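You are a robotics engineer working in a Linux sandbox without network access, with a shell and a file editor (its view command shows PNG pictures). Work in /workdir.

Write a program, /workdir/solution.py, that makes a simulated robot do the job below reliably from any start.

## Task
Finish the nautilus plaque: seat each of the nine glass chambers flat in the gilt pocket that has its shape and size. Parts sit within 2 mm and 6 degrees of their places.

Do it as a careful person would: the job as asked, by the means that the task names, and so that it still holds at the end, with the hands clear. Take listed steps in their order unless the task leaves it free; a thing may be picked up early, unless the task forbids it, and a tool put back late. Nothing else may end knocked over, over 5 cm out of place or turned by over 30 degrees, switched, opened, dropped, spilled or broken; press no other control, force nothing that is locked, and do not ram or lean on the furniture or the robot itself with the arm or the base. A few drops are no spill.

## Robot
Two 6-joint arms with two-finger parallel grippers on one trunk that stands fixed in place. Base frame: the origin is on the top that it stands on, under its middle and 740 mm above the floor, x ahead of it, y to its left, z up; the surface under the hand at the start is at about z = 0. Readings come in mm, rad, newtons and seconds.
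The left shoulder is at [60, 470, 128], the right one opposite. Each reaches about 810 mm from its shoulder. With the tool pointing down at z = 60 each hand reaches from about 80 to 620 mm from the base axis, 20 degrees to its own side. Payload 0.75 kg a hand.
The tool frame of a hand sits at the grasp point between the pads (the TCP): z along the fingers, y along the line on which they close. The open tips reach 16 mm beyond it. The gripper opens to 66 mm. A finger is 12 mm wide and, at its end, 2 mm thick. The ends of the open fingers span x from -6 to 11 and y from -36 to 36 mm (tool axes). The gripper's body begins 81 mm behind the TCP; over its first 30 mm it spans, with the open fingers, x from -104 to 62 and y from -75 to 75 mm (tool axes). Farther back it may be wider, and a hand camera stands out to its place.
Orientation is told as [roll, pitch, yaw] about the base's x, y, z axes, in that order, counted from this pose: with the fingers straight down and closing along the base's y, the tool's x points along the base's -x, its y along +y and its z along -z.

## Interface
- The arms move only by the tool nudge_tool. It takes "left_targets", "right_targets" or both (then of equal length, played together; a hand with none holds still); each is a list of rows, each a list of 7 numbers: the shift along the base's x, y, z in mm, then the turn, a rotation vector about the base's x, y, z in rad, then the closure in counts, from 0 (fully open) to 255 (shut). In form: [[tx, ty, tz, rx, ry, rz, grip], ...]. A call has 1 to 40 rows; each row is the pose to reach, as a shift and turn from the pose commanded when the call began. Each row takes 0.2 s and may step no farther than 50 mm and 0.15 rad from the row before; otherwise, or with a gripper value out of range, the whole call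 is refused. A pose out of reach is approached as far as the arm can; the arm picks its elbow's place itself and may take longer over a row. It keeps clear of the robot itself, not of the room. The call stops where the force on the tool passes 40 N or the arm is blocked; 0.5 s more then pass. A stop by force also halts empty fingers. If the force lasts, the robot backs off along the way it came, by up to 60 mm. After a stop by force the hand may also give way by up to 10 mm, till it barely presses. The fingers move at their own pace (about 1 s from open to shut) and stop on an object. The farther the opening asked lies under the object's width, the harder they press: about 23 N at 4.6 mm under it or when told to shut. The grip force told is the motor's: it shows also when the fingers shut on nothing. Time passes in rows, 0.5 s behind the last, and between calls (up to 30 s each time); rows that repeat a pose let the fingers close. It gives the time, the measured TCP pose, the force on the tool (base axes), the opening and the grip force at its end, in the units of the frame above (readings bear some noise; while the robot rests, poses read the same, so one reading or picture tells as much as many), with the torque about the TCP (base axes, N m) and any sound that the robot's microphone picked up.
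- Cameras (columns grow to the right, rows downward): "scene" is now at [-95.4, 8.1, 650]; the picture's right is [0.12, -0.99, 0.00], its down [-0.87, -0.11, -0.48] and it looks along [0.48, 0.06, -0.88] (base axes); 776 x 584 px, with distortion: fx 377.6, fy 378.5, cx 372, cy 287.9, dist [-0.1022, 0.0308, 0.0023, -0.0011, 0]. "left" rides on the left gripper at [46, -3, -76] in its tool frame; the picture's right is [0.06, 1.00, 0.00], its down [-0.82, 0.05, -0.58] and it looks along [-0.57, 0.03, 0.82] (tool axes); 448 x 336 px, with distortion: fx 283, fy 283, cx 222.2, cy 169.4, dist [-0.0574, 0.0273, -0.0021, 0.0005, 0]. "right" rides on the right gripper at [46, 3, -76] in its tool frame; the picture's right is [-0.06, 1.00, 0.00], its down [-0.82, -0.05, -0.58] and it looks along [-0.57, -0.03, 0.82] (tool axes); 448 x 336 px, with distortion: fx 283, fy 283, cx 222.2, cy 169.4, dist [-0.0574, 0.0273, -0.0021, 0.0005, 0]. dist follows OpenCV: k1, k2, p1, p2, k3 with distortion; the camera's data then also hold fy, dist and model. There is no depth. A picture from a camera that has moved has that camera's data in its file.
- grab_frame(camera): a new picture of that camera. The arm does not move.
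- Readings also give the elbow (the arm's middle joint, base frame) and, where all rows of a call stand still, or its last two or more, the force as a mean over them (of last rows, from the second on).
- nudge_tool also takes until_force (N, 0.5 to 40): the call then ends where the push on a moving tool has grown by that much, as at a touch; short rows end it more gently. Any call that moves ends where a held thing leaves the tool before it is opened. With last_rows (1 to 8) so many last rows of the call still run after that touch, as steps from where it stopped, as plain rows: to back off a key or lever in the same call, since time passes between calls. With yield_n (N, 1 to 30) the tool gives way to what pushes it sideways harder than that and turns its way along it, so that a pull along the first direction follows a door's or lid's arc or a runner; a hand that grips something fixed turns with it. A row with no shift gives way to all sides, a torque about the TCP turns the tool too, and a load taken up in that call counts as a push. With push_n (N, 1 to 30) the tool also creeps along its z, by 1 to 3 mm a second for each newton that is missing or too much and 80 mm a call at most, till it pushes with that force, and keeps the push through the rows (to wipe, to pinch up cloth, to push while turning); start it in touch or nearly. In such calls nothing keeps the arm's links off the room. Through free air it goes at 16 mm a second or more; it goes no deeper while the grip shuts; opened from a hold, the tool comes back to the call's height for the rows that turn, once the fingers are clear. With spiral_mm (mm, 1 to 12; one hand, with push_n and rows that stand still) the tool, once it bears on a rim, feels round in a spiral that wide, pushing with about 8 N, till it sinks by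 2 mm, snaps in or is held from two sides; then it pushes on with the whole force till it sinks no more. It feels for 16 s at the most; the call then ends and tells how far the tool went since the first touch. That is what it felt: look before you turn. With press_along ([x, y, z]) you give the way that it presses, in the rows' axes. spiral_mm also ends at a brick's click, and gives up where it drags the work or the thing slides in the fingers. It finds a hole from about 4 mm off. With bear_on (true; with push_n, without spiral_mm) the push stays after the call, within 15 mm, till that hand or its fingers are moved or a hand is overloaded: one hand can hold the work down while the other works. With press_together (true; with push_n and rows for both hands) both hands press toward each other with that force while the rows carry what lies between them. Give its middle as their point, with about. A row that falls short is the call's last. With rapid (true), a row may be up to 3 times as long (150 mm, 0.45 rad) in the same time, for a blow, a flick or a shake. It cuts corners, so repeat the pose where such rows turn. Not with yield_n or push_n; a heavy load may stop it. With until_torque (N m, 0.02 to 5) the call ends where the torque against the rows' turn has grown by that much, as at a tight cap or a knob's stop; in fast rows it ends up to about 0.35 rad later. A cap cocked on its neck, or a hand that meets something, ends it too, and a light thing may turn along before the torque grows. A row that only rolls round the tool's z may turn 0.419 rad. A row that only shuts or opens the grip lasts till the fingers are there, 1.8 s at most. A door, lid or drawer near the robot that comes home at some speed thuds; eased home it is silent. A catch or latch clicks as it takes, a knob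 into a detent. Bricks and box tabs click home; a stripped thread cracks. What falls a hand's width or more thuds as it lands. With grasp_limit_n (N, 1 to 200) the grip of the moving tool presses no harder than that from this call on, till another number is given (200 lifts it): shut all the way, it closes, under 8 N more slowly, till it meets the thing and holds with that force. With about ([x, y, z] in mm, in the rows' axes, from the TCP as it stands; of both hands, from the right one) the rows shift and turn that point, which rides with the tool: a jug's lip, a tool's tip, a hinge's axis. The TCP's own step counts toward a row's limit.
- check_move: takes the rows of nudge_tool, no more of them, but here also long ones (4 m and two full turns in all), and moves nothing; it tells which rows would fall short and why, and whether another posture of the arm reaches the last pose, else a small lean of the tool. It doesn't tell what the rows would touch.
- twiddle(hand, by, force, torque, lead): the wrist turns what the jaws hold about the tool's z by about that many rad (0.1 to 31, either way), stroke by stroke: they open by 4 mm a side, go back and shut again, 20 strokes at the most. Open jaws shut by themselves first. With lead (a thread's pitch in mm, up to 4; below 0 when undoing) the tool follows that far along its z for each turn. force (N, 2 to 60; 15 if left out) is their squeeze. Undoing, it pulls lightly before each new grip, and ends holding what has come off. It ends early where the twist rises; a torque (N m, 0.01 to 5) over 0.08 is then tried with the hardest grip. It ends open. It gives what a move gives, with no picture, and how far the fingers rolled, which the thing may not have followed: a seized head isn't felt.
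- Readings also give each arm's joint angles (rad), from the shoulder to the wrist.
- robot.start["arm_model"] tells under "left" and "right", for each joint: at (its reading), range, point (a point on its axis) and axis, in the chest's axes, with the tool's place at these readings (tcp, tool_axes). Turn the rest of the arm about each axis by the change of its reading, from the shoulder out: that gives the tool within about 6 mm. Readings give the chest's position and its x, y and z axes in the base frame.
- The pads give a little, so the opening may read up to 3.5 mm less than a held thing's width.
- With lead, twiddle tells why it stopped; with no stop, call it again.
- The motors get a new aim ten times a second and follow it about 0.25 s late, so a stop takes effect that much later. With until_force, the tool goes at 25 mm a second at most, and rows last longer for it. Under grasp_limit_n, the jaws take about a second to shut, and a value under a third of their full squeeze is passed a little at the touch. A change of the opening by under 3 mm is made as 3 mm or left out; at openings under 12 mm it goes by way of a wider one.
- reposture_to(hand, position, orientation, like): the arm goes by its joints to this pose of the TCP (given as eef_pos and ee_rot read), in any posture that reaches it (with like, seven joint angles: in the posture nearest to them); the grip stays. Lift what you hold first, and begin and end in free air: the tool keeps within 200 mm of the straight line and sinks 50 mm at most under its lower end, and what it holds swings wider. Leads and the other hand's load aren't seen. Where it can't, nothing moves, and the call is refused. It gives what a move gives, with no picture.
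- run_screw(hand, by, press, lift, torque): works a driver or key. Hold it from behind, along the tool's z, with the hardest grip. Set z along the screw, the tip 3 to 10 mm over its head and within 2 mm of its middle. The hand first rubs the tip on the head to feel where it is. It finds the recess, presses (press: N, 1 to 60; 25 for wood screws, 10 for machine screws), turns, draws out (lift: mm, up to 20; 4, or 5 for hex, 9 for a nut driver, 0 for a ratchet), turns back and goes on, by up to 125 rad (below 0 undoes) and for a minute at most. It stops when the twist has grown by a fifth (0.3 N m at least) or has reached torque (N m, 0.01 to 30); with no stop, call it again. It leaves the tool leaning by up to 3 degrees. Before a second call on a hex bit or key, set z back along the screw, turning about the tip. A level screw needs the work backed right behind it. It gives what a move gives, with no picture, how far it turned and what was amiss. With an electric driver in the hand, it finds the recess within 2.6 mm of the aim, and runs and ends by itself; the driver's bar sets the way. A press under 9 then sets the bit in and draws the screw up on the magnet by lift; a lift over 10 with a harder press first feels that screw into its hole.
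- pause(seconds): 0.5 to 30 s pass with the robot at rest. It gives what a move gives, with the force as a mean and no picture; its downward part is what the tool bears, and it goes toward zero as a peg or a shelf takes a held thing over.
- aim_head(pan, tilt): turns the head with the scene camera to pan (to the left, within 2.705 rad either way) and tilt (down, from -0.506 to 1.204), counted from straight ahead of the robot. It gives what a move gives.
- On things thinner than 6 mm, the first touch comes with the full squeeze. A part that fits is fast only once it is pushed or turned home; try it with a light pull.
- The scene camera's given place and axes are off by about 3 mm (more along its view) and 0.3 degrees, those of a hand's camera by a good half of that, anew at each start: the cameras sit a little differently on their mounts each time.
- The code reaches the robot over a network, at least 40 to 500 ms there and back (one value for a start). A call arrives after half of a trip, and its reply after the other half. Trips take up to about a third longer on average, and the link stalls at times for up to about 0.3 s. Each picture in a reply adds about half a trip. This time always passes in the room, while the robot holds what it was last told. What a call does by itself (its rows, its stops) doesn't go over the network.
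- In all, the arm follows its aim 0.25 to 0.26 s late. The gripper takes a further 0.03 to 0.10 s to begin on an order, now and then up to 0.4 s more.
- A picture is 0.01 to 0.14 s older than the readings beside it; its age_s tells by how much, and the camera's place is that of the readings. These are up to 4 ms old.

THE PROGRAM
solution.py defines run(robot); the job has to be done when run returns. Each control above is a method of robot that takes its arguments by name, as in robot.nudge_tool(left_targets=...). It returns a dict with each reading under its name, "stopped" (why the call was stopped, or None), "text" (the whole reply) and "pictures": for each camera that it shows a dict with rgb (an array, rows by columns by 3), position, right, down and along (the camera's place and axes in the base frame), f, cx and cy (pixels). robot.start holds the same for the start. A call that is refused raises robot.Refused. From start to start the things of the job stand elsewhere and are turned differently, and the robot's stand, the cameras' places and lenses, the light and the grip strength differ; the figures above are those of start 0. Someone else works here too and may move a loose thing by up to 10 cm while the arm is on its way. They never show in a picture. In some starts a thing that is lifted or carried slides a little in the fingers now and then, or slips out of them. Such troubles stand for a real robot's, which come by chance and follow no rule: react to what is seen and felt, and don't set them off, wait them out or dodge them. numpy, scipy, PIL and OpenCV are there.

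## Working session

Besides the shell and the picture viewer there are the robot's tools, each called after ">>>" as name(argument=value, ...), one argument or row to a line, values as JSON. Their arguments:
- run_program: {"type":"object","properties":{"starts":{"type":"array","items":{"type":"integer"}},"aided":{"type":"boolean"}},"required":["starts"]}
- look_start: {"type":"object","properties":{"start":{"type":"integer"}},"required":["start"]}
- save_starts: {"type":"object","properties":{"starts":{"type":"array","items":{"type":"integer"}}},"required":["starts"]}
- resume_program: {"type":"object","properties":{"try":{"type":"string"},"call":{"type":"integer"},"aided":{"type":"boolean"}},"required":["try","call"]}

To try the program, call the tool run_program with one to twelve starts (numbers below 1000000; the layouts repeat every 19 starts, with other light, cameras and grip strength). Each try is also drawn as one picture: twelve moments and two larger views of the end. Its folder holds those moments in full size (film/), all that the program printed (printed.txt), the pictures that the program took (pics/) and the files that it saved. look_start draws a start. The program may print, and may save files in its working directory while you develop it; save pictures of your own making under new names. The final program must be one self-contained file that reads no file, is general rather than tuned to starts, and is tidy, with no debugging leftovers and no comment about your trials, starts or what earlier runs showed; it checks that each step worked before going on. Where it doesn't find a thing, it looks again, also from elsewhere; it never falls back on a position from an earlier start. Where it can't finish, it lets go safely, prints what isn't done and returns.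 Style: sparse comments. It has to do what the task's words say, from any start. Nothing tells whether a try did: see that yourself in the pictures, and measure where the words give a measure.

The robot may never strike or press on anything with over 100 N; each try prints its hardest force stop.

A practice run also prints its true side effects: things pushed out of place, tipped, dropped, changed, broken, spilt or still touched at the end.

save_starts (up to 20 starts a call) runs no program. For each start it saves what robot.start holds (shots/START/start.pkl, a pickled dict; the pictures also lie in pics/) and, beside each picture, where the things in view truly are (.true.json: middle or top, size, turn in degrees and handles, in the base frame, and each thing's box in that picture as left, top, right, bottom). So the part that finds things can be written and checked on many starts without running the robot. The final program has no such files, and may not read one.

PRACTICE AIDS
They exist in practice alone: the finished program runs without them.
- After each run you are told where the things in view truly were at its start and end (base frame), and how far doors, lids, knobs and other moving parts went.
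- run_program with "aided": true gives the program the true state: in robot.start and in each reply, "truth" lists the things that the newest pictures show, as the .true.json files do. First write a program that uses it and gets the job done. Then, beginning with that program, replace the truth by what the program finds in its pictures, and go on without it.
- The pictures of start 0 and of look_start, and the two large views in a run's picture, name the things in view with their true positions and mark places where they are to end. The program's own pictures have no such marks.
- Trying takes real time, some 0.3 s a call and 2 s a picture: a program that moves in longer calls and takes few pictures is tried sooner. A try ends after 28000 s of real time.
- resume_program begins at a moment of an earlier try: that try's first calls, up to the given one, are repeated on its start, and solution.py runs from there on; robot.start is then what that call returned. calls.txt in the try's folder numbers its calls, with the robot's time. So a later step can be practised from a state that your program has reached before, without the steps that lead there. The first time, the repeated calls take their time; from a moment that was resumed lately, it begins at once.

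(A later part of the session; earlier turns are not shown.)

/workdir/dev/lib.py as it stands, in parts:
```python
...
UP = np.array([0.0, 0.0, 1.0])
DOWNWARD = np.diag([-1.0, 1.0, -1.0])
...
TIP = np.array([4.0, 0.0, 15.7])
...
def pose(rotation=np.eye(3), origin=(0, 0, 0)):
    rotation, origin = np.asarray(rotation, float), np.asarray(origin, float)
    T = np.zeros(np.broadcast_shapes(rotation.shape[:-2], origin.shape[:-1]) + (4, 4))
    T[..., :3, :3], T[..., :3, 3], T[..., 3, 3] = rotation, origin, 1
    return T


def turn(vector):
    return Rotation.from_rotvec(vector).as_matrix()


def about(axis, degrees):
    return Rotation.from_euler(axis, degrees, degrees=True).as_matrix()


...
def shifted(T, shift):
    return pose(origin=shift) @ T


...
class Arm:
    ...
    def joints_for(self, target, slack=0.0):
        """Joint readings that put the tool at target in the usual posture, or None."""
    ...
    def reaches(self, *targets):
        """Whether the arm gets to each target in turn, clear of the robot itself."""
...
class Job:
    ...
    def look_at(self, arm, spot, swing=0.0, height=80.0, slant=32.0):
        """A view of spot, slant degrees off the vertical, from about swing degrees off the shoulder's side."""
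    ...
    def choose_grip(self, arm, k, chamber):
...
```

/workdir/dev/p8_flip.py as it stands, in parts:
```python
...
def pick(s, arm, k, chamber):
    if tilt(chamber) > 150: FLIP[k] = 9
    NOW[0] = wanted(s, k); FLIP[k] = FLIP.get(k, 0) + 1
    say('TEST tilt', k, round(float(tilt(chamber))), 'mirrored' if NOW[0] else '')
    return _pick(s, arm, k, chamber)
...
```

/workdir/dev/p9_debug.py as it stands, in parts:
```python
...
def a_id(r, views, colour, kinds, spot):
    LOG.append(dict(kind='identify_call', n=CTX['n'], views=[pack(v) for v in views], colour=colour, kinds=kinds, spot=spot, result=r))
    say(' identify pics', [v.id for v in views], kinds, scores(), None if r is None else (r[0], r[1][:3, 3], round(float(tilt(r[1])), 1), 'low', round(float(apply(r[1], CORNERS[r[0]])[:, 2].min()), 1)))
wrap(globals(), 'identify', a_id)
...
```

View /workdir/dev/m1.png

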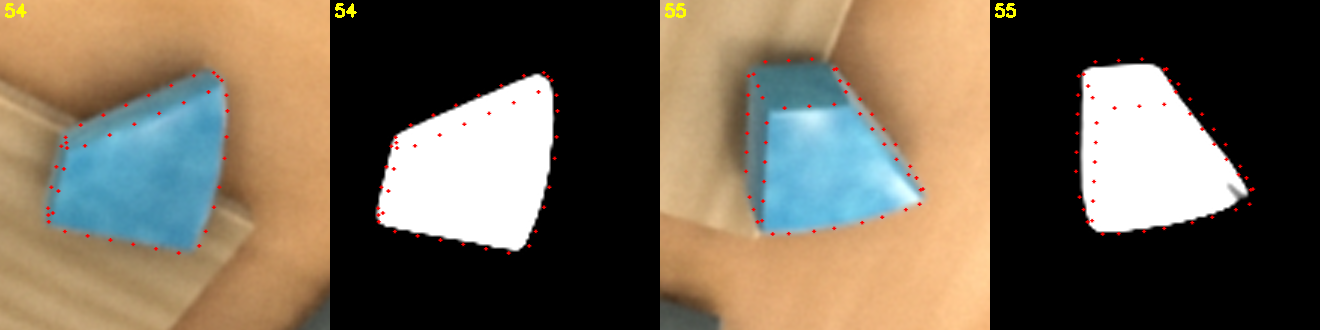

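>>> run_program(
  starts=[66,67,72],
  aided=true,
)

```text
start 66: the program ran to its end; ended at 1789 s after 923 calls; force stops 0; side effects: none; picture: runs/022_start66/film.png
truly, at the start (base frame, mm): teal glass chamber middle [172.0, 215.0, 16.0], turned 169.0 degrees; teal glass chamber middle [338.0, -170.0, 16.0], turned -104.0 degrees; teal glass chamber middle [227.0, 272.0, 16.0], turned 172.0 degrees; blue glass chamber middle [225.0, -240.0, 16.0], turned -27.0 degrees; blue glass chamber middle [201.0, 363.0, 16.0], turned 119.0 degrees; green glass chamber middle [244.0, -175.0, 16.0], turned 175.0 degrees; green glass chamber middle [346.0, 214.0, 14.0], turned -42.0 degrees; white glass chamber middle [341.0, -270.0, 16.0], turned 109.0 degrees; brown glass chamber middle [336.0, 322.0, 16.0], turned -126.0 degrees; left glass chamber board middle [258.0, 294.0, 4.0], turned -97.0 degrees; right glass chamber board middle [248.0, -255.0, 4.0], turned -90.0 degrees
truly, at the end (base frame, mm): teal glass chamber middle [268.0, -43.0, 28.0], turned -89.0 degrees; teal glass chamber middle [292.0, -38.0, 28.0], turned -90.0 degrees; teal glass chamber middle [305.0, -14.0, 28.0], turned -91.0 degrees; blue glass chamber middle [306.0, 19.0, 28.0], turned -90.0 degrees; blue glass chamber middle [291.0, 43.0, 28.0], turned -90.0 degrees; green glass chamber middle [248.0, 51.0, 28.0], turned -90.0 degrees; green glass chamber middle [215.0, 42.0, 28.0], turned -90.0 degrees; white glass chamber middle [199.0, 3.0, 28.0], turned -90.0 degrees; brown glass chamber middle [199.0, -45.0, 28.0], turned -91.0 degrees; left glass chamber board middle [258.0, 294.0, 4.0], turned -97.0 degrees; right glass chamber board middle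 [248.0, -255.0, 4.0], turned -90.0 degrees
chamber 6: it is no longer where it was
chamber 8: there is no room to put it down
chamber 8: there is no room to put it down
all nine chambers are seated
calls 923 pics 212 sim 1789 real 1113

start 67: the program ran to its end; ended at 1584 s after 869 calls; force stops 0; side effects: none; picture: runs/022_start67/film.png
truly, at the start (base frame, mm): teal glass chamber middle [257.0, 219.0, 16.0], turned 142.0 degrees; teal glass chamber middle [345.0, -335.0, 13.0], turned 64.0 degrees; teal glass chamber middle [201.0, 267.0, 16.0], turned -142.0 degrees; blue glass chamber middle [169.0, -201.0, 16.0], turned 46.0 degrees; blue glass chamber middle [171.0, 175.0, 16.0], turned 47.0 degrees; green glass chamber middle [278.0, -233.0, 16.0], turned 159.0 degrees; green glass chamber middle [346.0, 201.0, 15.0], turned -78.0 degrees; white glass chamber middle [198.0, -357.0, 16.0], turned -104.0 degrees; brown glass chamber middle [343.0, 345.0, 16.0], turned 71.0 degrees; right glass chamber board middle [248.0, -255.0, 4.0], turned -90.0 degrees; left glass chamber board middle [253.0, 265.0, 4.0], turned -92.0 degrees
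truly, at the end (base frame, mm): teal glass chamber middle [267.0, -42.0, 28.0], turned -90.0 degrees; teal glass chamber middle [292.0, -37.0, 28.0], turned -90.0 degrees; teal glass chamber middle [305.0, -15.0, 28.0], turned -90.0 degrees; blue glass chamber middle [307.0, 19.0, 28.0], turned -90.0 degrees; blue glass chamber middle [291.0, 42.0, 28.0], turned -90.0 degrees; green glass chamber middle [249.0, 51.0, 28.0], turned -90.0 degrees; green glass chamber middle [215.0, 41.0, 28.0], turned -90.0 degrees; white glass chamber middle [199.0, 4.0, 28.0], turned -90.0 degrees; brown glass chamber middle [199.0, -45.0, 28.0], turned -90.0 degrees; left glass chamber board middle [253.0, 265.0, 4.0], turned -92.0 degrees; right glass chamber board middle [248.0, -255.0, 4.0], turned -90.0 degrees
all nine chambers are seated
calls 869 pics 194 sim 1584 real 1004

start 72: the program ran to its end; ended at 1947 s after 1064 calls; force stops 0; side effects: none; picture: runs/022_start72/film.png
truly, at the start (base frame, mm): teal glass chamber middle [147.0, 251.0, 8.0], turned -138.0 degrees; teal glass chamber middle [347.0, -175.0, 13.0], turned 18.0 degrees; teal glass chamber middle [200.0, 209.0, 16.0], turned -92.0 degrees; blue glass chamber middle [163.0, -305.0, 16.0], turned -13.0 degrees; blue glass chamber middle [224.0, 350.0, 16.0], turned 106.0 degrees; green glass chamber middle [167.0, -163.0, 16.0], turned -103.0 degrees; green glass chamber middle [324.0, 203.0, 16.0], turned -41.0 degrees; white glass chamber middle [339.0, -327.0, 16.0], turned 50.0 degrees; brown glass chamber middle [329.0, 305.0, 16.0], turned -117.0 degrees; right glass chamber board middle [248.0, -255.0, 4.0], turned -90.0 degrees; left glass chamber board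 middle [248.0, 245.0, 4.0], turned -90.0 degrees
truly, at the end (base frame, mm): teal glass chamber middle [267.0, -42.0, 28.0], turned -90.0 degrees; teal glass chamber middle [292.0, -37.0, 28.0], turned -90.0 degrees; teal glass chamber middle [306.0, -15.0, 28.0], turned -90.0 degrees; blue glass chamber middle [306.0, 19.0, 28.0], turned -90.0 degrees; blue glass chamber middle [291.0, 43.0, 28.0], turned -90.0 degrees; green glass chamber middle [248.0, 51.0, 28.0], turned -90.0 degrees; green glass chamber middle [215.0, 41.0, 28.0], turned -90.0 degrees; white glass chamber middle [199.0, 3.0, 28.0], turned -90.0 degrees; brown glass chamber middle [199.0, -46.0, 28.0], turned -90.0 degrees; right glass chamber board middle [248.0, -255.0, 4.0], turned -90.0 degrees; left glass chamber board middle [248.0, 245.0, 4.0], turned -90.0 degrees
chamber 3: it slipped out of the fingers
chamber 5: it slipped out of the fingers
chamber 7: it slipped out of the fingers
chamber 8: it slipped out of the fingers
chamber 8: the grip has the wrong width
all nine chambers are seated
calls 1064 pics 230 sim 1947 real 1280
```

```bash
cd /workdir/runs; for r in 022*; do echo $r; grep -E "TROUBLE|stopped|examine failed|REFIND|TEXT|REFUSED|TEST|identify.*None" $r/trace.txt | grep -v -E "pick TR|insert TR|line TR" | sed -E 's/ [0-9]+s\]/]/; s/TEST tilt/t/; s/mirrored/m/; s/nudge_tool stopped in//; s/; the commanded.*//; s/identify pics//' | cut -c1-75 | tr '\n' '|'; echo; done
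```

```text
022_start66
[39] t 0 0 |[84] t 1 0 m|[112] t 1 0 m|[140] t 1 0 m|[174] t 1 89 m|[205] t 1 178 |[241]   [53, 54] [1, 2, 3] [0.76] None|[244] t 1 92 |[277] t 1 0 |[317] t 2 0 |[364] t 3 0 |[411] t 4 0 |[451] t 5 0 m|[482] t 5 90 m|[490] recheck TROUBLE it is no longer where it was|[498] t 5 90 m|[531]   [117, 118] [5, 6, 7] [0.51] None|[534] t 5 180 |[569] t 5 94 |[606] t 5 0 |[644]   [142, 143] [6, 7] [0.59] None|[647] t 6 17 |[686] t 7 20 m|[699] set_down TROUBLE there is no room to put it down|[709] t 7 20 m|[722] set_down TROUBLE there is no room to put it down|[732] t 7 18 m|[762] t 7 0 m|[796] t 7 90 |[829] t 7 0 |[870] t 8 0 |
022_start67
[39] t 0 0 m|[68] t 0 0 m|[99] t 0 88 m|[135] t 0 175 |[166] t 0 93 |[210] t 0 0 |[254] t 1 35 |[298] t 2 0 |[337] t 3 0 |[373] t 4 0 m|[409] t 4 90 m|[439] t 4 176 |[471] t 4 90 |[502] t 4 0 |[539] t 5 0 |[579] t 6 15 |[624] t 7 0 |[670] t 8 0 m|[698] t 8 0 m|[726] t 8 0 m|[754] t 8 0 m|[786] t 8 90 |[817] t 8 0 |
022_start72
[45] t 0 0 |[82] t 1 25 m|[110] t 1 0 m|[141] t 1 89 m|[182] t 1 178 |[214] t 1 88 |[250] t 1 0 |[299] t 2 0 |[309]   stopped  row 6 (left hand): the held thing left the tool|[322] t 2 0 |[363] t 3 0 |[406] t 4 0 |[421]   stopped  row 15 (left hand): the held thing left the tool|[432] t 4 0 |[469] t 5 0 m|[546] t 5 90 m|[582] t 5 176 |[612] t 5 89 |[642] t 5 0 |[677] t 6 0 |[690]   stopped  row 4 (left hand): the held thing left the tool|[701] t 6 178 |[732] t 6 90 |[762] t 6 0 |[800] t 7 13 m|[831] t 7 90 m|[847]   stopped  row 24 (right hand): the held thing left the tool|[847] set_down TROUBLE it slipped out of the fingers|[859] t 7 90 m|[889] t 7 178 |[908] t 7 178 |[939] t 7 89 |[971] t 7 0 |[1013] t 8 0 |
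```

```bash
cd /workdir/runs; grep -E "^\[(88[0-9]|89[0-9]|90[0-9]|91[0-9]) " 022_start72/trace.txt | grep -v -E "  check|settled|True 40" | cut -c1-170 | head -24;  grep -E "^\[(68[0-9]|69[0-9]) " 022_start66/trace.txt | grep -E "grip|in_hand|check" | cut -c1-170 | head -5
```

```text
[880 1588s]    line True 5 0.25 [-0.15  0.7   1.18  0.11  0.12 -0.06] [5.6, 7.3, -5.9]
[880 1588s] SET_DOWN 
[881 1590s]    line True 10 0.25 [ 0.23  0.29  0.98  0.29 -0.29  0.33] [0.3, 1.0, -6.4]
[884 1594s]    line True 20 0.25 [ 0.76  0.9   2.17  0.32 -0.06 -0.15] [2.6, 2.8, -6.3]
[889 1606s]  identify pics [188, 189] [7, 8] [0.83] (7, array([ 422.56, -181.79,    9.33]), 178.0, 'low', 0.5)
[889 1606s] TEST tilt 7 178 
[890 1606s]  grip right 7 [ 0.27 -0.76 -0.59] [ 0.19 -0.55  0.81] 38.6 12
[892 1614s]    line True 15 0.25 [-0.63 -1.4  -1.56 -0.06  0.18  0.03] [0.2, 2.1, 3.2]
[893 1614s]   recheck pic 190 [0.93] [-0.14  0.08 -0.82 -0.14 -0.47 -0.33] tip [-10.35  14.37 -26.18] T [423, -176, 8] 27.0 180
[895 1617s]    line True 8 0.25 [-0.69 -0.42 -1.33 -0.29  0.31 -0.11] [0.8, 2.4, 3.2]
[896 1619s]    line True 5 0.0 [ 0.8   0.44  0.88  0.1  -0.09 -0.22] [1.1, 2.1, 3.2]
[897 1619s]   recheck pic 191 [0.91] [ 0.21 -0.38 -0.32 -1.37 -1.3   0.23] tip [-6.47 -2.48 -2.14] T [423, -176, 8] 27.0 180
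[898 1620s]   shut 42.8
[898 1620s] pick TROUBLE the grip has the wrong width
[900 1625s]    line True 10 0.25 [ 0.12  0.34 -1.41  0.16  0.16  0.06] [0.9, 2.6, -5.8]
[908 1640s]  identify pics [192, 193] [7, 8] [0.89] (7, array([ 423.48, -181.45,    8.86]), 178.0, 'low', 0.1)
[908 1640s] TEST tilt 7 178 
[909 1640s]  grip right 7 [-0.27  0.76 -0.59] [-0.19  0.55  0.81] 38.6 12
[912 1651s]    line True 15 0.25 [-0.53 -1.22 -0.69 -0.16 -0.06  0.13] [1.4, -0.5, 3.9]
[913 1651s]   recheck pic 194 [0.87] [ 0.28 -0.55  0.56 -0.66 -2.71 -0.4 ] tip [  0.97 -21.32 -24.73] T [423, -176, 8] 27.0 180
[915 1655s]    line True 8 0.25 [ 0.24  0.08 -0.4   0.24  0.14  0.27] [12.8, 5.0, -3.4]
[916 1657s]    line True 5 0.0 [ 0.75  0.05  0.33 -0.18 -0.2   0.01] [2.1, 0.2, 4.2]
[917 1657s]   recheck pic 195 [0.78] [-0.21  0.38 -0.47 -2.32 -1.71  0.36] tip [-5.92 -3.68 -1.6 ] T [423, -176, 8] 27.0 180
[918 1658s]   shut 36.8
[687 1333s]  grip right 7 [ 0.8  -0.12  0.58] [ 0.6   0.16 -0.79] 44.4 12
[690 1342s]   recheck pic 156 [0.92] [-0.28 -0.03  0.6   0.62  1.11 -0.66] tip [-19.68  -5.89  21.76] T [341, -270, 16] 109.0 21
[694 1348s]   recheck pic 157 [0.7] [ 0.28  0.41  0.05 -0.16  0.11  0.15] tip [-0.08  0.32 -0.14] T [341, -270, 16] 109.0 21
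[697 1351s]   in_hand pic 158 [0.62, 0.61, 0.61] at [-0.12 -0.14 -0.47] pitch 35.1 vs seat [ 142.03 -290.27   13.19  -28.75    5.78 -157.24] 45.1 T [340, -271, 43] 109.0 
```

```bash
cd /workdir/dev; cat > p8_reach.py <<'EOF'

def run(robot):
    job = Job(robot); arm = job.arms[1]; job.plaque = pose(origin=[248, -5, 0])
    for r in (100, 115, 130, 140):
        spot = arm.shoulder * [1, 1, 0] + [r * .7, r * .7, 16]
        out = ''
        for pitch in (-50, -36, -20, 0, 20, 36):
            out += ' p%d:' % pitch
            for h in range(-180, 180, 30):
                lean = turn(np.array([.707, -.707, 0]) * np.radians(pitch))
                T = pose(lean @ about('z', 45 + h) @ DOWNWARD, spot) @ pose(origin=-TIP)
                out += '#' if arm.reaches(T @ pose(origin=-32 * UP), T, shifted(T, 20 * UP)) else '.' if arm.joints_for(T) is not None else '-'
        ok = ''
        for yaw in range(0, 180, 20):
            try: job.choose_grip(arm, 7, pose(about('z', yaw), spot)); ok += '#'
            except Trouble: ok += '.'
        job.travel = lambda *a: None; arm.look = lambda: None; looks = ''
        for swing in (-40, 40, 110, -110):
            try: job.look_at(arm, spot, swing, 83); looks += '#'
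            except Trouble: looks += '.'
        print(r, out, 'grips', ok, 'looks', looks)
EOF
cat lib.py p8_reach.py > ../solution.py
```

```text
(no output)
```

>>> run_program(
  starts=[0],
  aided=true,
)

```text
start 0: the program ran to its end; ended at 94 s after 663 calls; force stops 0; side effects: none; picture: runs/023_start0/film.png
truly, at the start (base frame, mm): teal glass chamber middle [178.0, 152.0, 16.0], turned -155.0 degrees; teal glass chamber middle [255.0, -231.0, 16.0], turned 27.0 degrees; teal glass chamber middle [247.0, 202.0, 16.0], turned -149.0 degrees; blue glass chamber middle [181.0, -234.0, 16.0], turned 43.0 degrees; blue glass chamber middle [186.0, 302.0, 16.0], turned -177.0 degrees; green glass chamber middle [310.0, -310.0, 16.0], turned 72.0 degrees; green glass chamber middle [324.0, 173.0, 16.0], turned 37.0 degrees; white glass chamber middle [197.0, -337.0, 16.0], turned 179.0 degrees; brown glass chamber middle [331.0, 343.0, 16.0], turned 132.0 degrees; right glass chamber board middle [248.0, -255.0, 4.0], turned -90.0 degrees; left glass chamber board middle [248.0, 245.0, 4.0], turned -90.0 degrees
truly, at the end (base frame, mm): teal glass chamber middle [178.0, 152.0, 16.0], turned -155.0 degrees; teal glass chamber middle [255.0, -231.0, 16.0], turned 27.0 degrees; teal glass chamber middle [247.0, 202.0, 16.0], turned -149.0 degrees; blue glass chamber middle [181.0, -234.0, 16.0], turned 43.0 degrees; blue glass chamber middle [186.0, 302.0, 16.0], turned -177.0 degrees; green glass chamber middle [310.0, -310.0, 16.0], turned 72.0 degrees; green glass chamber middle [324.0, 173.0, 16.0], turned 37.0 degrees; white glass chamber middle [197.0, -337.0, 16.0], turned 179.0 degrees; brown glass chamber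 middle [331.0, 343.0, 16.0], turned 132.0 degrees; left glass chamber board middle [248.0, 245.0, 4.0], turned -90.0 degrees; right glass chamber board middle [248.0, -255.0, 4.0], turned -90.0 degrees
100  p-50:-........... p-36:-........... p-20:-........... p0:-........... p20:------------ p36:------------ grips ......... looks ####
115  p-50:-........... p-36:-........... p-20:-........... p0:-........... p20:------------ p36:------------ grips ......... looks ####
130  p-50:-#....##.... p-36:-#....##.... p-20:-.....#..... p0:-........... p20:------------ p36:------------ grips ..##.###. looks ####
140  p-50:-##..####..# p-36:-#...###...# p-20:-#...###.... p0:-.....#..... p20:------------ p36:------------ grips .######## looks ####
```

```bash
cd /workdir/dev; cat build.sh; wc -l p*.py; cat p6_job.py
```

```text
#!/bin/bash
cd /workdir/dev
cat p1_geometry.py p2_view.py p3_plaque.py p4_chambers.py p5_arm.py p6_job.py > lib.py
if [ "$1" == "final" ]; then cp lib.py ../solution.py; else cat lib.py p9_debug.py > ../solution.py; fi
python -c "import sys; sys.path.insert(0,'/workdir'); import solution"
  140 p1_geometry.py
  134 p2_view.py
   89 p3_plaque.py
  203 p4_chambers.py
  224 p5_arm.py
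  567 p6_job.py
   17 p8_drop.py
   16 p8_flip.py
   21 p8_reach.py
   83 p9_debug.py
    6 pl.py
 1500 total
# ---------------------------------------------------------------- the job

FAMILIES = [(0, 1, 2)] * 3 + [(3, 4)] * 2 + [(5, 6)] * 2 + [(7,), (8,)]
LIGHTNESS = [-0.27, -0.14, 0.16, 0.10, 0.30, 0.29, 0.36, 0.34, 0.0]  # log(green) against the table's
CRUISE = 52.0  # height of the lowest point of hand and load on the way
BODY = np.array([(x, y, -81) for x in np.linspace(-104, 62, 6) for y in np.linspace(-75, 75, 6)], float)
WORK_CENTRE, WORK_HALF = np.array([270.0, 0.0]), np.array([220.0, 470.0])


def upright(heading, origin):
    """The tool pointing down, with its camera looking towards heading."""
    return pose(about('z', heading) @ DOWNWARD, origin)


def hand_points(width):
    corners = np.array([finger(width, side) for side in (1, -1)])
    tips, roots = corners[:, [1, 2, 3, 7]], corners[:, [0, 5, 4, 6]]
    return np.concatenate([tips + (roots - tips) * u for u in (0, 0.12, 0.25, 0.5, 1)]).reshape(-1, 3)


def righting(held):
    """The tool's attitude that turns a held chamber most nearly right way up; one that would fall back lies flat."""
    for face in (-held[:3, 2], held[:3, 2]):
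        side, wanted = unit(face[:2]), np.degrees(np.arccos(np.clip(face[2], -1, 1)))
        lean = min(wanted, 48 if abs(side[1]) > 0.7 else 56 if side[0] > 0 else 38)
        if wanted - lean < 100:
            return DOWNWARD @ turn(np.array([side[1], -side[0], 0]) * np.radians(lean))


def within(outline, points, margin):
    normals = inward(outline)
    return (points[:, :2] @ normals.T > (outline * normals).sum(1) - margin).all(1)


class Job:
    def __init__(self, robot):
        self.robot = robot
        self.arms = [Arm(robot, side) for side in ('left', 'right')]
        self.plaque = None
        self.spots = {}
        self.known = {}
        self.seated = set()
        self.tried = []

    # ---- getting about

    def travel(self, arm, target):
        self.make_way(arm)
        self.cross(arm, target)

    def cross(self, arm, target):
        """Up, across and down to target."""
        points = np.vstack([hand_points(arm.width), BODY, arm.load])
        start, end = (CRUISE - apply(T, points)[:, 2].min() for T in (arm.tool, target))
        if start > 4:
            arm.rise(start, 20)
        over = shifted(target, UP * max(end, 0))
        detours = [arm.off_base(T) for T in (arm.tool, over) if length((arm.off_base(T) - T)[:3, 3]) > 12]
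        for stop in detours + [over]:
            arm.go(stop, 40 if arm.held is None else 30)
        if end > 0.5:
            arm.go(target, 15)

    def park(self, arm):
        target = upright(0, arm.shoulder * [1, 1, 0] + [290, 0, 190])
        if length(arm.tool[:3, 3] - target[:3, 3]) > 40:
            self.cross(arm, target)

    def make_way(self, arm):
        self.park(self.arms[1 - self.arms.index(arm)])

    def look_at(self, arm, spot, swing=0.0, height=80.0, slant=32.0):
        """A view of spot, slant degrees off the vertical, from about swing degrees off the shoulder's side."""
        self.make_way(arm)
        outward = bearing(spot - arm.shoulder)
        ahead = (height + 76 - spot[2]) * np.tan(np.radians(slant)) - 46
        for extra in (0, 30, 60, 90, 120):
            heading = outward + swing + np.copysign(extra, swing)
            target = upright(heading, [*(spot[:2] - about('z', heading)[:2, 0] * ahead), height])
            if arm.reaches(target):
                self.travel(arm, target)
                return arm.look()
        raise Trouble('no view of the place can be reached')

    def ground(self, points, without):
        """The height under points of the plaque and of the chambers, but for those numbered in without."""
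        local = apply(inverse(self.plaque), points)
        height = np.where((abs(local[:, :2]) < PLAQUE_HALF + 1).all(1), FLOOR, 0.0)
        for k, chamber in enumerate(CHAMBERS):
            height[within(cell(k), local, 0.5)] = RIM
        for k, chamber in enumerate(CHAMBERS):
            if k not in without and (k in self.seated or k in self.known):
                corners = apply(self.plaque @ chamber.seat if k in self.seated else self.known[k], chamber.corners)
                outline = cv2.convexHull(corners[:, :2].astype(np.float32))[:, 0].astype(float)
                height = np.maximum(height, within(outline, points, 1) * corners[:, 2].max())
        return height

    def clearance(self, tool, width, k):
        """How far the fingers and the gripper's body stay above the things around chamber k."""
        fingers, body = apply(tool, hand_points(width)), apply(tool, BODY)
        under_body = self.ground(body, {k})
        for spots in self.spots.values():
            for spot in spots[:1]:
                under_body = np.maximum(under_body, 32.0 * (length(body[:, :2] - spot[:2]) < 40))
        return min((fingers[:, 2] - self.ground(fingers, {k})).min(), (body[:, 2] - np.maximum(under_body, 8)).min() - 3)

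    # ---- finding things

    def overview(self, pan=None):
        if pan is not None:
            self.robot.aim_head(pan=pan, tilt=1.1)
        picture = self.robot.grab_frame(camera='scene')['pictures']['scene']
        return View(picture, picture_pose(picture))

    def survey(self, pan=None):
        """Finds the plaque and likely places of the chambers with the head's camera."""
        for arm in self.arms:
            if arm.held is None:
                self.park(arm)
        view = self.overview(pan)
        rough = search_plaque(view, pose(origin=[*WORK_CENTRE, 0]), np.array([160, 300]), np.arange(-180, 180, 4), step=2.0)
        plaque = search_plaque(view, rough, 8, np.arange(-4, 4.1), step=1.0)
        if self.plaque is None:
            self.plaque = plaque
        table, valid, _ = view.from_above(view.log, WORK_CENTRE, WORK_HALF, 6.0, 0.0)
        level = np.median(table[valid][:, 1])
        smooth = blur(view.log, 1.0)
        for k in range(9):
            ranked = []
            for strength, spot in colour_spots([view], k, WORK_CENTRE, WORK_HALF, 18.0):
                red, green, blue = sample(smooth, view.project(spot[None]))[0]
                miss = length(np.array([red - green, blue - green, green - level]) - [*HUES[k], LIGHTNESS[k]])
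                ranked.append((miss - 2 * min(strength, 0.3) + 0.6 * self.on_plaque(spot, 4), spot))
            self.spots[k] = [spot for cost, spot in sorted(ranked, key=lambda entry: entry[0]) if cost < 0.8]
        return plaque

    def on_plaque(self, spot, margin=0.0):
        return bool((abs(apply(inverse(self.plaque), spot)[:2]) < PLAQUE_HALF + margin).all())

    def calibrate(self, arm):
        """Learns where the arm and its camera truly are from views of the plaque."""
        self.make_way(arm)
        centre, sightings = self.plaque[:3, 3], []
        outward = bearing(centre - arm.shoulder)
        for swing, height, lean in ((0, 135, 0), (-95, 105, 0), (95, 105, 0), (30, 85, -15), (-40, 150, 10), (60, 135, 0), (-60, 120, 0)):
            heading = outward + swing
            near = min(length((centre - arm.shoulder)[:2]), 535)
            origin = arm.shoulder + about('z', outward)[:, 0] * near - about('z', heading)[:, 0] * 0.4 * height
            target = upright(heading, [*origin[:2], height]) @ pose(about('y', lean))
            if not arm.reaches(target):
                continue
            self.travel(arm, target)
            view = arm.look()
            if not sightings:
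                shift = fit_fingers(view, arm.tool, arm.width)
                if shift is not None:
                    arm.mount = shifted(arm.mount, -shift)
                    view.camera = arm.tool @ arm.mount
            guess = search_plaque(view, self.plaque, 40, np.arange(-12, 13, 2), np.arange(0.88, 1.13, 0.04))
            seen, count, share = fit_plaque(view, guess, (8, 6, 5, 4, 3, 2, 2), stiffness_of(30, 10))
            if count > 100 and share > 0.65:
                sightings.append((arm.joints, inverse(view.camera) @ seen))
                if arm.calibrate(sightings, self.plaque) > 4:
                    return False
                if len(sightings) == 4:
                    return True
        return False

    def track_plaque(self, view, guess, load=(), filled=(), ranges=(6, 4, 3, 2, 2)):
        """The plaque's pose as this view shows it, or None."""
        covers = [apply(self.seat_pose(k, guess), CHAMBERS[k].corners) for k in self.seated | set(filled)]
        seen, count, share = fit_plaque(view.without(covers + ([load] if len(load) else []), 2), guess, ranges,
                                        stiffness_of((4, 4, 1), (0.3, 0.3, 2)))
        if count < 15 or share < 0.6 + 2 / count:
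            return None
        self.plaque = levelled(seen, 0)
        return seen

    def refind_plaque(self, arm, filled=()):
        """Looks for the plaque from above, then with the head's camera."""
        for attempt in range(3):
            guess = self.survey(0.25 * (attempt - 1)) if attempt else self.plaque
            centre = guess[:3, 3]
            outward = bearing(centre - arm.shoulder)
            origin = arm.shoulder + about('z', outward)[:, 0] * min(length((centre - arm.shoulder)[:2]) - 70, 520)
            self.travel(arm, upright(outward, [*origin[:2], 120]))
            view = arm.look()
            if arm.held is not None:
                view = view.without([apply(arm.tool, arm.load)], 6)
            for found in (guess, search_plaque(view, guess, 120, np.arange(-36, 37, 2))):
                if self.track_plaque(view, found, (), filled, (8, 6, 4, 3, 2, 2)) is not None:
                    return
        raise Trouble('the plaque is not to be seen')

    def among_walls(self, view, point, others=(), fingers=True):
        """The view without what the pockets' walls and other seated chambers hide of a chamber at point."""
        view = view.without([apply(self.seat_pose(k), CHAMBERS[k].corners[7:]) for k in others], fingers=fingers)
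        if self.on_plaque(point, -8):
            view.lowest = RIM - 1
        return view

    def arm_for(self, k, spot):
        seat = (self.plaque @ CHAMBERS[k].seat)[:3, 3]

        def effort(arm):
            to_spot, to_seat = (length((point - arm.shoulder)[:2]) for point in (spot, seat))
            return to_spot + 1000 * (to_spot > 565) + 400 * (to_seat > 575)

        return min(self.arms, key=effort)

    def possible(self, k, chamber):
        """Whether chamber k can lie so, without being sunk into the plaque or a seated chamber."""
        sunk = [corner[2] < FLOOR - 4 and self.on_plaque(corner, -6) for corner in apply(chamber, CHAMBERS[k].corners)]
        return not any(sunk) and all(length(chamber[:3, 3] - self.seat_pose(j)[:3, 3]) > 10 for j in self.seated)

    def examine(self, arm, k, spot):
        """Finds a chamber of k's colour near spot; gives its number and pose, or None."""
        spot = np.array([*spot[:2], 32.0 if self.on_plaque(spot) else 15.0])
        kinds = [j for j in range(max(FAMILIES[k][0] - 1, 0), min(FAMILIES[k][-1] + 2, 9)) if j not in self.seated]
        views = []
        for swing in (-40, 40, 110, -110):
            views.append(self.look_at(arm, spot, swing, spot[2] + 68))
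            masked = [self.among_walls(view, spot, self.seated) for view in views]
            near = [point for _, point in colour_spots(masked, k, spot[:2], 60, spot[2]) if length(point - spot) < 36]
            if not near and not self.on_plaque(spot, 20):
                return None
            spot = near[0] if near else spot
            for chosen in ([], [masked], [masked, masked[-2:]], [masked, masked[-2:], views])[len(views) - 1]:
                found = identify(chosen, k, kinds, spot)
                if found and self.possible(*found):
                    return found
        return None

    def places(self, k):
        """Where to look for chamber k: where it was seen, where the head sees it, then all over the table."""
        if k in self.known:
            yield self.known.pop(k)[:3, 3]
        elif self.spots.get(k):
            yield from self.spots[k][:len(FAMILIES[k])]
        for pan in (0.0, 0.3 if k % 2 == 0 else -0.3):
            self.survey(pan)
            yield from self.spots[k][:len(FAMILIES[k]) + 2]
        for arm in self.arms:
            for x, y in ((130, 0.6), (250, 0.75), (400, 0.7), (400, 0.3), (250, 0.4), (250, 0.05), (130, 0.25)):
                try:
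                    view = self.look_at(arm, np.array([x, y * arm.shoulder[1], 15]), 0, 170, 24)
                except Trouble:
                    continue
                for strength, spot in colour_spots([view], k, view.camera[:2, 3], 240, 18.0)[:2]:
                    if strength > 0.2:
                        yield spot

    def locate(self, k):
        tried = []
        for spot in self.places(k):
            taken = [T[:3, 3] for j, T in self.known.items()] + [(self.plaque @ CHAMBERS[j].seat)[:3, 3] for j in self.seated]
            if any(length((spot - other)[:2]) < 14 for other in taken) or sum(length((spot - other)[:2]) < 20 for other in tried) > 1:
                continue
            tried.append(spot)
            arm = self.arm_for(k, spot)
            try:
                found = self.examine(arm, k, spot)
            except Trouble:
                continue
            if found:
                self.known[found[0]] = found[1]
                if found[0] == k:
                    return arm, found[1]
        raise Trouble('it is not to be found')

    # ---- handling

    def seat_pose(self, k, plaque=None):
        return (self.plaque if plaque is None else plaque) @ CHAMBERS[k].seat

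    def grips(self, k, chamber):
        """Ways to take a chamber, as (cost, tool's pose in the chamber's frame, width gripped)."""
        shape, slope = CHAMBERS[k], tilt(chamber)
        down, standing, flipped = -chamber[2, :3], 55 < slope < 125, slope >= 125
        if standing:
            sink = unit(down * [1, 1, 0])
            bottom, top = (shape.corners @ sink).max(), (shape.corners @ sink).min()
            tip = shape.middle + sink * (max(bottom - 10, top + 9) - shape.middle @ sink)
            jaws = [(0, np.c_[np.cross(across, sink), across, sink], tip, THICK) for across in (UP, -UP)]
        else:
            slope = min(slope, 180 - slope)
            on_table = apply(chamber, shape.corners)[:, 2].min() < 3 and slope < 6
            height = ((9.0 if on_table else 7.8) - THICK / 2) * (-UP if flipped else UP)
            jaws = []
            for cost, heading, middle, width in ((0, 0, 0, shape.width), (12, *shape.sideways)):
                for half_turn in (0, 180):
                    square = about('z', heading + half_turn) @ (np.eye(3) if flipped else DOWNWARD)
                    upright_turn = unit(np.cross(square[:, 2], down)) * np.radians(slope)
                    jaws += [(cost + share * slope / 3 - half_turn / 400, turn(upright_turn * share) @ square, middle + height, width)
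                             for share in ((0, 0.3, 0.6, 1) if slope > 6 else (0,))]
        for cost, axes, tip, width in jaws:
            for pitch, extra in ((0, 0), (12, 3), (-12, 3), (36, 12), (-36, 12)):
                pitched = axes @ about('y', pitch)
                if flipped:
                    extra = 0 if pitched[2, 0] < -0.5 else 14 + extra
                yield cost + extra, pose(pitched, tip) @ pose(origin=-TIP), width

    def choose_grip(self, arm, k, chamber):
        options = []
        for cost, grip, width in self.grips(k, chamber):
            if tilt(chamber) < 55 and arm.joints_for(self.seat_pose(k) @ grip) is None:
                cost += 8
            cost += 6 * sum(length(difference(chamber @ grip, T) * [1, 1, 1, 60, 60, 60]) < 8 for T in self.tried)
            extra, spare = min(((12 - spare) / 4 + 3 * max(0, 1 - self.clearance(chamber @ grip, width + spare, k)), spare)
                               for spare in (12, 8, 5))
            options.append((cost + extra, len(options), grip, width, spare))
        for cost, _, grip, width, spare in sorted(options):
            tool = chamber @ grip
            if cost < 55 and arm.reaches(tool @ pose(origin=-32 * UP), tool, shifted(tool, 20 * UP)):
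                return grip, width, spare
        raise Trouble('it cannot be gripped where it lies')

    def recheck(self, arm, k, chamber):
        """The chamber's pose refined in a close view; raises Trouble if it is no longer there."""
        chamber, score = fit_lying(self.among_walls(arm.look(), chamber[:3, 3], fingers=False), k, chamber)
        if score < 0.38:
            raise Trouble('it is no longer where it was')
        self.known[k] = chamber
        return chamber

    def pick(self, arm, k, chamber):
        """Grips and lifts chamber k."""
        grip, width, spare = self.choose_grip(arm, k, chamber)
        self.tried.append(chamber @ grip)
        self.travel(arm, chamber @ grip @ pose(origin=-32 * UP))
        chamber = self.recheck(arm, k, chamber)
        arm.open_to(width + spare)
        above = chamber @ grip @ pose(origin=-15 * UP)
        arm.go(above, 8)
        arm.settle(above, spare / 8, 2.5)
        for attempt in range(3):
            arm.go(chamber @ grip, 5, learn=0.5 * bool(attempt))
            chamber = self.recheck(arm, k, chamber)
            miss = apply(inverse(chamber @ grip) @ arm.tool, TIP) - TIP
            if abs(miss[2]) < 1.3 + 0.6 * attempt and length(miss[:2]) < 2.5 + attempt:
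                break
        else:
            raise Trouble('the fingers did not get round it')
        arm.open_to(0)
        if not width - 5 < arm.width < width + 2:
            raise Trouble('the grip has the wrong width')
        arm.hold(k, squared(inverse(arm.tool) @ chamber, grip))
        self.spots = {j: [spot for spot in spots if length((spot - chamber[:3, 3])[:2]) > 22] for j, spots in self.spots.items()}
        arm.rise(30, 12)
        self.in_hand(arm, arm.look(), k, 0.7 if tilt(chamber) < 4 else 3)

    def in_hand(self, arm, view, k, leeway=0.7):
        """Finds how the held chamber lies in the fingers, which may have let it slide."""
        tool = arm.tool
        found, score = fit_held(self.among_walls(view, tool[:3, 3], fingers=False), k, tool, arm.held, leeway)
        if score < 0.35:
            raise Trouble('it is not seen in the fingers')
        arm.hold(k, inverse(tool) @ found)
        self.known[k] = found

    def fits_seat(self, arm, k):
        """Whether the chamber, as it is held, can be put right down into its pocket."""
        tool = self.seat_pose(k) @ inverse(arm.held)
        return (tool[2, 2] < -0.93 and self.clearance(tool, arm.width + 6, k) > -1.5
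                and arm.reaches(shifted(tool, UP * 32), tool))

    def insert(self, arm, k):
        """Lowers the held chamber into its pocket and lets go; tells whether it got that far."""
        def goal(height):
            return shifted(self.seat_pose(k, plaque), UP * (height - FLOOR)) @ inverse(arm.held)

        def observe():
            view = arm.look()
            self.in_hand(arm, view, k)
            seen = self.track_plaque(view, plaque, apply(arm.tool, arm.load))
            return plaque if seen is None else seen

        def miss():
            return length((apply(arm.tool @ arm.held, -THICK / 2 * UP) - self.seat_pose(k, plaque)[:3, 3])[:2])

        plaque = self.plaque
        for _ in range(4):
            if not self.fits_seat(arm, k):
                return False
            self.travel(arm, goal(CRUISE))
            before, plaque = plaque, observe()
            if plaque is before:
                self.refind_plaque(arm)
                plaque = self.plaque
                continue
            if length(difference(goal(CRUISE), arm.tool)[3:]) > 0.1 or self.clearance(goal(FLOOR), arm.width + 6, k) < -1.5:
                continue
            arm.go(goal(41), 8)
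            arm.settle(goal(41), 1.0, 2.0)
            arm.go(goal(RIM + 4), 5)
            plaque = observe()
            if 1.5 < miss() < 4:
                arm.trim(goal(RIM + 4))
                plaque = observe()
            for _ in range(3):
                if miss() > 4:
                    break
                arm.trim(goal(apply(inverse(plaque) @ arm.tool, arm.load[:7])[:, 2].mean()))
                bottom = shifted(arm.tool, UP * (goal(FLOOR - 0.7)[2, 3] - arm.tool[2, 3]))
                arm.go(bottom, 3, learn=0)
                if arm.tool[2, 3] > bottom[2, 3] + 2.5:
                    arm.go(shifted(bottom, -3 * UP), 3, learn=0)
                plaque = observe()
                heights = apply(inverse(plaque) @ arm.tool, arm.load[:7])[:, 2]
                if heights.mean() < FLOOR + 2.8 and heights.max() < RIM - 1.5:
                    self.release(arm, 9)
                    return True
        return False

    def release(self, arm, spare):
        arm.open_to(arm.width + spare)
        arm.go(arm.tool @ pose(origin=-24 * UP), 6)

    def free_spots(self, k):
        """Bare, level places on the table, with the room around each."""
        view = self.overview(0.0)
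        plan, valid, grid = view.from_above(blur(view.log, 1), WORK_CENTRE + [30, 0], WORK_HALF + 50, 4.0, 0.0)
        colours, lightness = plan[..., [0, 2]] - plan[..., 1:2], plan[..., 1]
        woody = valid & (off_hue(colours, WOOD, 0.8, 1.5) < 0.12)
        table = np.median(colours[woody], 0)
        bare = valid & (length(colours - table) < 0.13) & (abs(lightness - np.median(lightness[woody])) < 0.5)
        room = ndimage.distance_transform_edt(np.pad(bare, 1))[1:-1, 1:-1] * 4
        chosen = room[::4, ::4] > CHAMBERS[k].radius + 6
        return grid[::4, ::4][chosen], room[::4, ::4][chosen]

    def set_down(self, arm, k):
        """Puts the held chamber on a bare place, as nearly right way up as the hand can turn it."""
        tilted, by_faces = righting(arm.held), abs(arm.held[1, 2]) > 0.7
        spots, room = self.free_spots(k)
        seat = self.seat_pose(k)[:3, 3]
        taker = min(self.arms, key=lambda other: length(seat - other.shoulder))
        taker = arm if length((seat - arm.shoulder)[:2]) < 560 else taker
        reach = np.array([length((spots - other.shoulder)[:, :2]) for other in (arm, taker)])
        costs = (np.maximum(reach.max(0) - 480, 0) / 2 + np.maximum(300 - reach.min(0), 0) - np.minimum(room, 70)
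                 + length(spots - [250, 0, 0]) / 20)
        points = np.vstack([arm.load, hand_points(arm.width + 6)])
        for spot in spots[np.argsort(costs)[:40]]:
            for swing in (60, -60, 0, 120, -120):
                rotation = about('z', bearing(spot - arm.shoulder) + swing) @ tilted
                target = pose(rotation, spot - [*(rotation @ arm.load.mean(0))[:2], (points @ rotation[2]).min()])
                back = unit(target[:3, 2] * [-1, -1, 0]) * 30 * by_faces
                if min(self.clearance(shifted(target, way), arm.width + 6, k) for way in (0 * UP, back)) > -0.1 \
                        and arm.reaches(shifted(target, UP * CRUISE), target, shifted(target, back)):
                    self.travel(arm, shifted(target, UP * 12))
                    arm.settle(shifted(target, UP * 12), 3, 1.5)
                    arm.go(target, 4, learn=0)
                    self.known[k] = arm.tool @ arm.held
                    if by_faces:
                        arm.open_to(arm.width + 6)
                        arm.go(shifted(arm.tool, back + 2 * UP), 5)
                    else:
                        self.release(arm, 18)
                    return
        raise Trouble('there is no room to put it down')

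    def let_go(self, arm):
        """Lowers whatever the hand holds until it rests, opens, and draws back."""
        if arm.held is not None:
            lowest = apply(arm.tool, arm.load)
            drop = (lowest[:, 2] - self.ground(lowest, set(range(9)) - self.seated)).min()
            try:
                arm.line(shifted(arm.tool, -UP * drop), 5, 0, until_force=20)
            except Trouble:
                pass
        if arm.grip == 255:
            arm.open_to(arm.width + 10)
        if arm.tool[2, 3] < 64:
            arm.rise(70 - arm.tool[2, 3], 10)
        if arm.grip:
            arm.open_to(OPEN)

    def is_seated(self, k, chamber):
        top = CHAMBERS[k].corners[7:]
        miss = apply(chamber, top) - apply(self.seat_pose(k), top)
        return length(miss.mean(0)[:2]) < 2 and length(miss[:, :2]).max() < 3 and abs(miss[:, 2]).max() < 3 and miss[:, 2].max() < 2.4

    def inspect(self, arm, kinds):
        """Looks at pockets from several sides and notes which of them hold their chambers seated."""
        self.seated -= set(kinds)
        views = []
        for swing in (-45, 45, -100, 100):
            spot = np.mean([self.seat_pose(k)[:3, 3] for k in kinds], 0)
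            view = self.look_at(arm, spot, swing, 95)
            seen = self.track_plaque(view, self.plaque, filled=kinds)
            if seen is None:
                self.refind_plaque(arm, kinds)
                continue
            views.append((view, inverse(seen) @ view.camera))
            for view, camera in views:
                view.camera = self.plaque @ camera
            for k in set(kinds) - self.seated if len(views) > 1 else ():
                others = (self.seated | set(kinds)) - {k}
                chamber, score = fit_seated([self.among_walls(view, spot, others) for view, _ in views], k, self.seat_pose(k))
                self.known[k] = chamber
                if score > 0.55 and self.is_seated(k, chamber):
                    self.seated.add(k)
                    del self.known[k]
            if self.seated >= set(kinds):
                return

    def seat(self, k):
        for _ in range(8):
            arm, chamber = self.locate(k)
            try:
                self.pick(arm, k, chamber)
                if self.insert(arm, k):
                    self.let_go(arm)
                    self.inspect(arm, [k])
            except Trouble as trouble:
                print(f'chamber {k + 1}: {trouble}')
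            try:
                if arm.held is not None:
                    self.set_down(arm, k)
            except Trouble as trouble:
                print(f'chamber {k + 1}: {trouble}')
            if arm.grip == 255 and arm.width < 10:
                self.known.pop(k, None)
                self.spots.pop(k, None)
            self.let_go(arm)
            if k in self.seated:
                return

    def prepare(self):
        for arm in self.arms:
            arm.open_to(OPEN)
        for pan in (None, 0.0, 0.3, -0.3):
            self.plaque = None
            self.survey(pan)
            if all(self.calibrate(arm) for arm in self.arms):
                return
        raise Trouble('the plaque is not to be seen')

    def work(self):
        self.prepare()
        for _ in range(3):
            for k in sorted(set(range(9)) - self.seated):
                try:
                    self.seat(k)
                except Trouble as trouble:
                    print(f'chamber {k + 1}: {trouble}')
            for k in (1, 4, 7):
                kinds, middle = self.seated & {k - 1, k, k + 1}, self.seat_pose(k)[:3, 3]
                if kinds:
                    self.inspect(min(self.arms, key=lambda arm: length(middle - arm.shoulder)), kinds)
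            if len(self.seated) == 9:
                return


def run(robot):
    job = Job(robot)
    try:
        job.work()
    except Trouble as trouble:
        print(f'stopped: {trouble}')
    for arm in job.arms:
        try:
            job.let_go(arm)
            job.park(arm)
        except Trouble as trouble:
            print(f'the {arm.side} arm is not parked: {trouble}')
    missing = [k + 1 for k in range(9) if k not in job.seated]
    print(f'not seated, counted from the smallest: {missing}' if missing else 'all nine chambers are seated')
```

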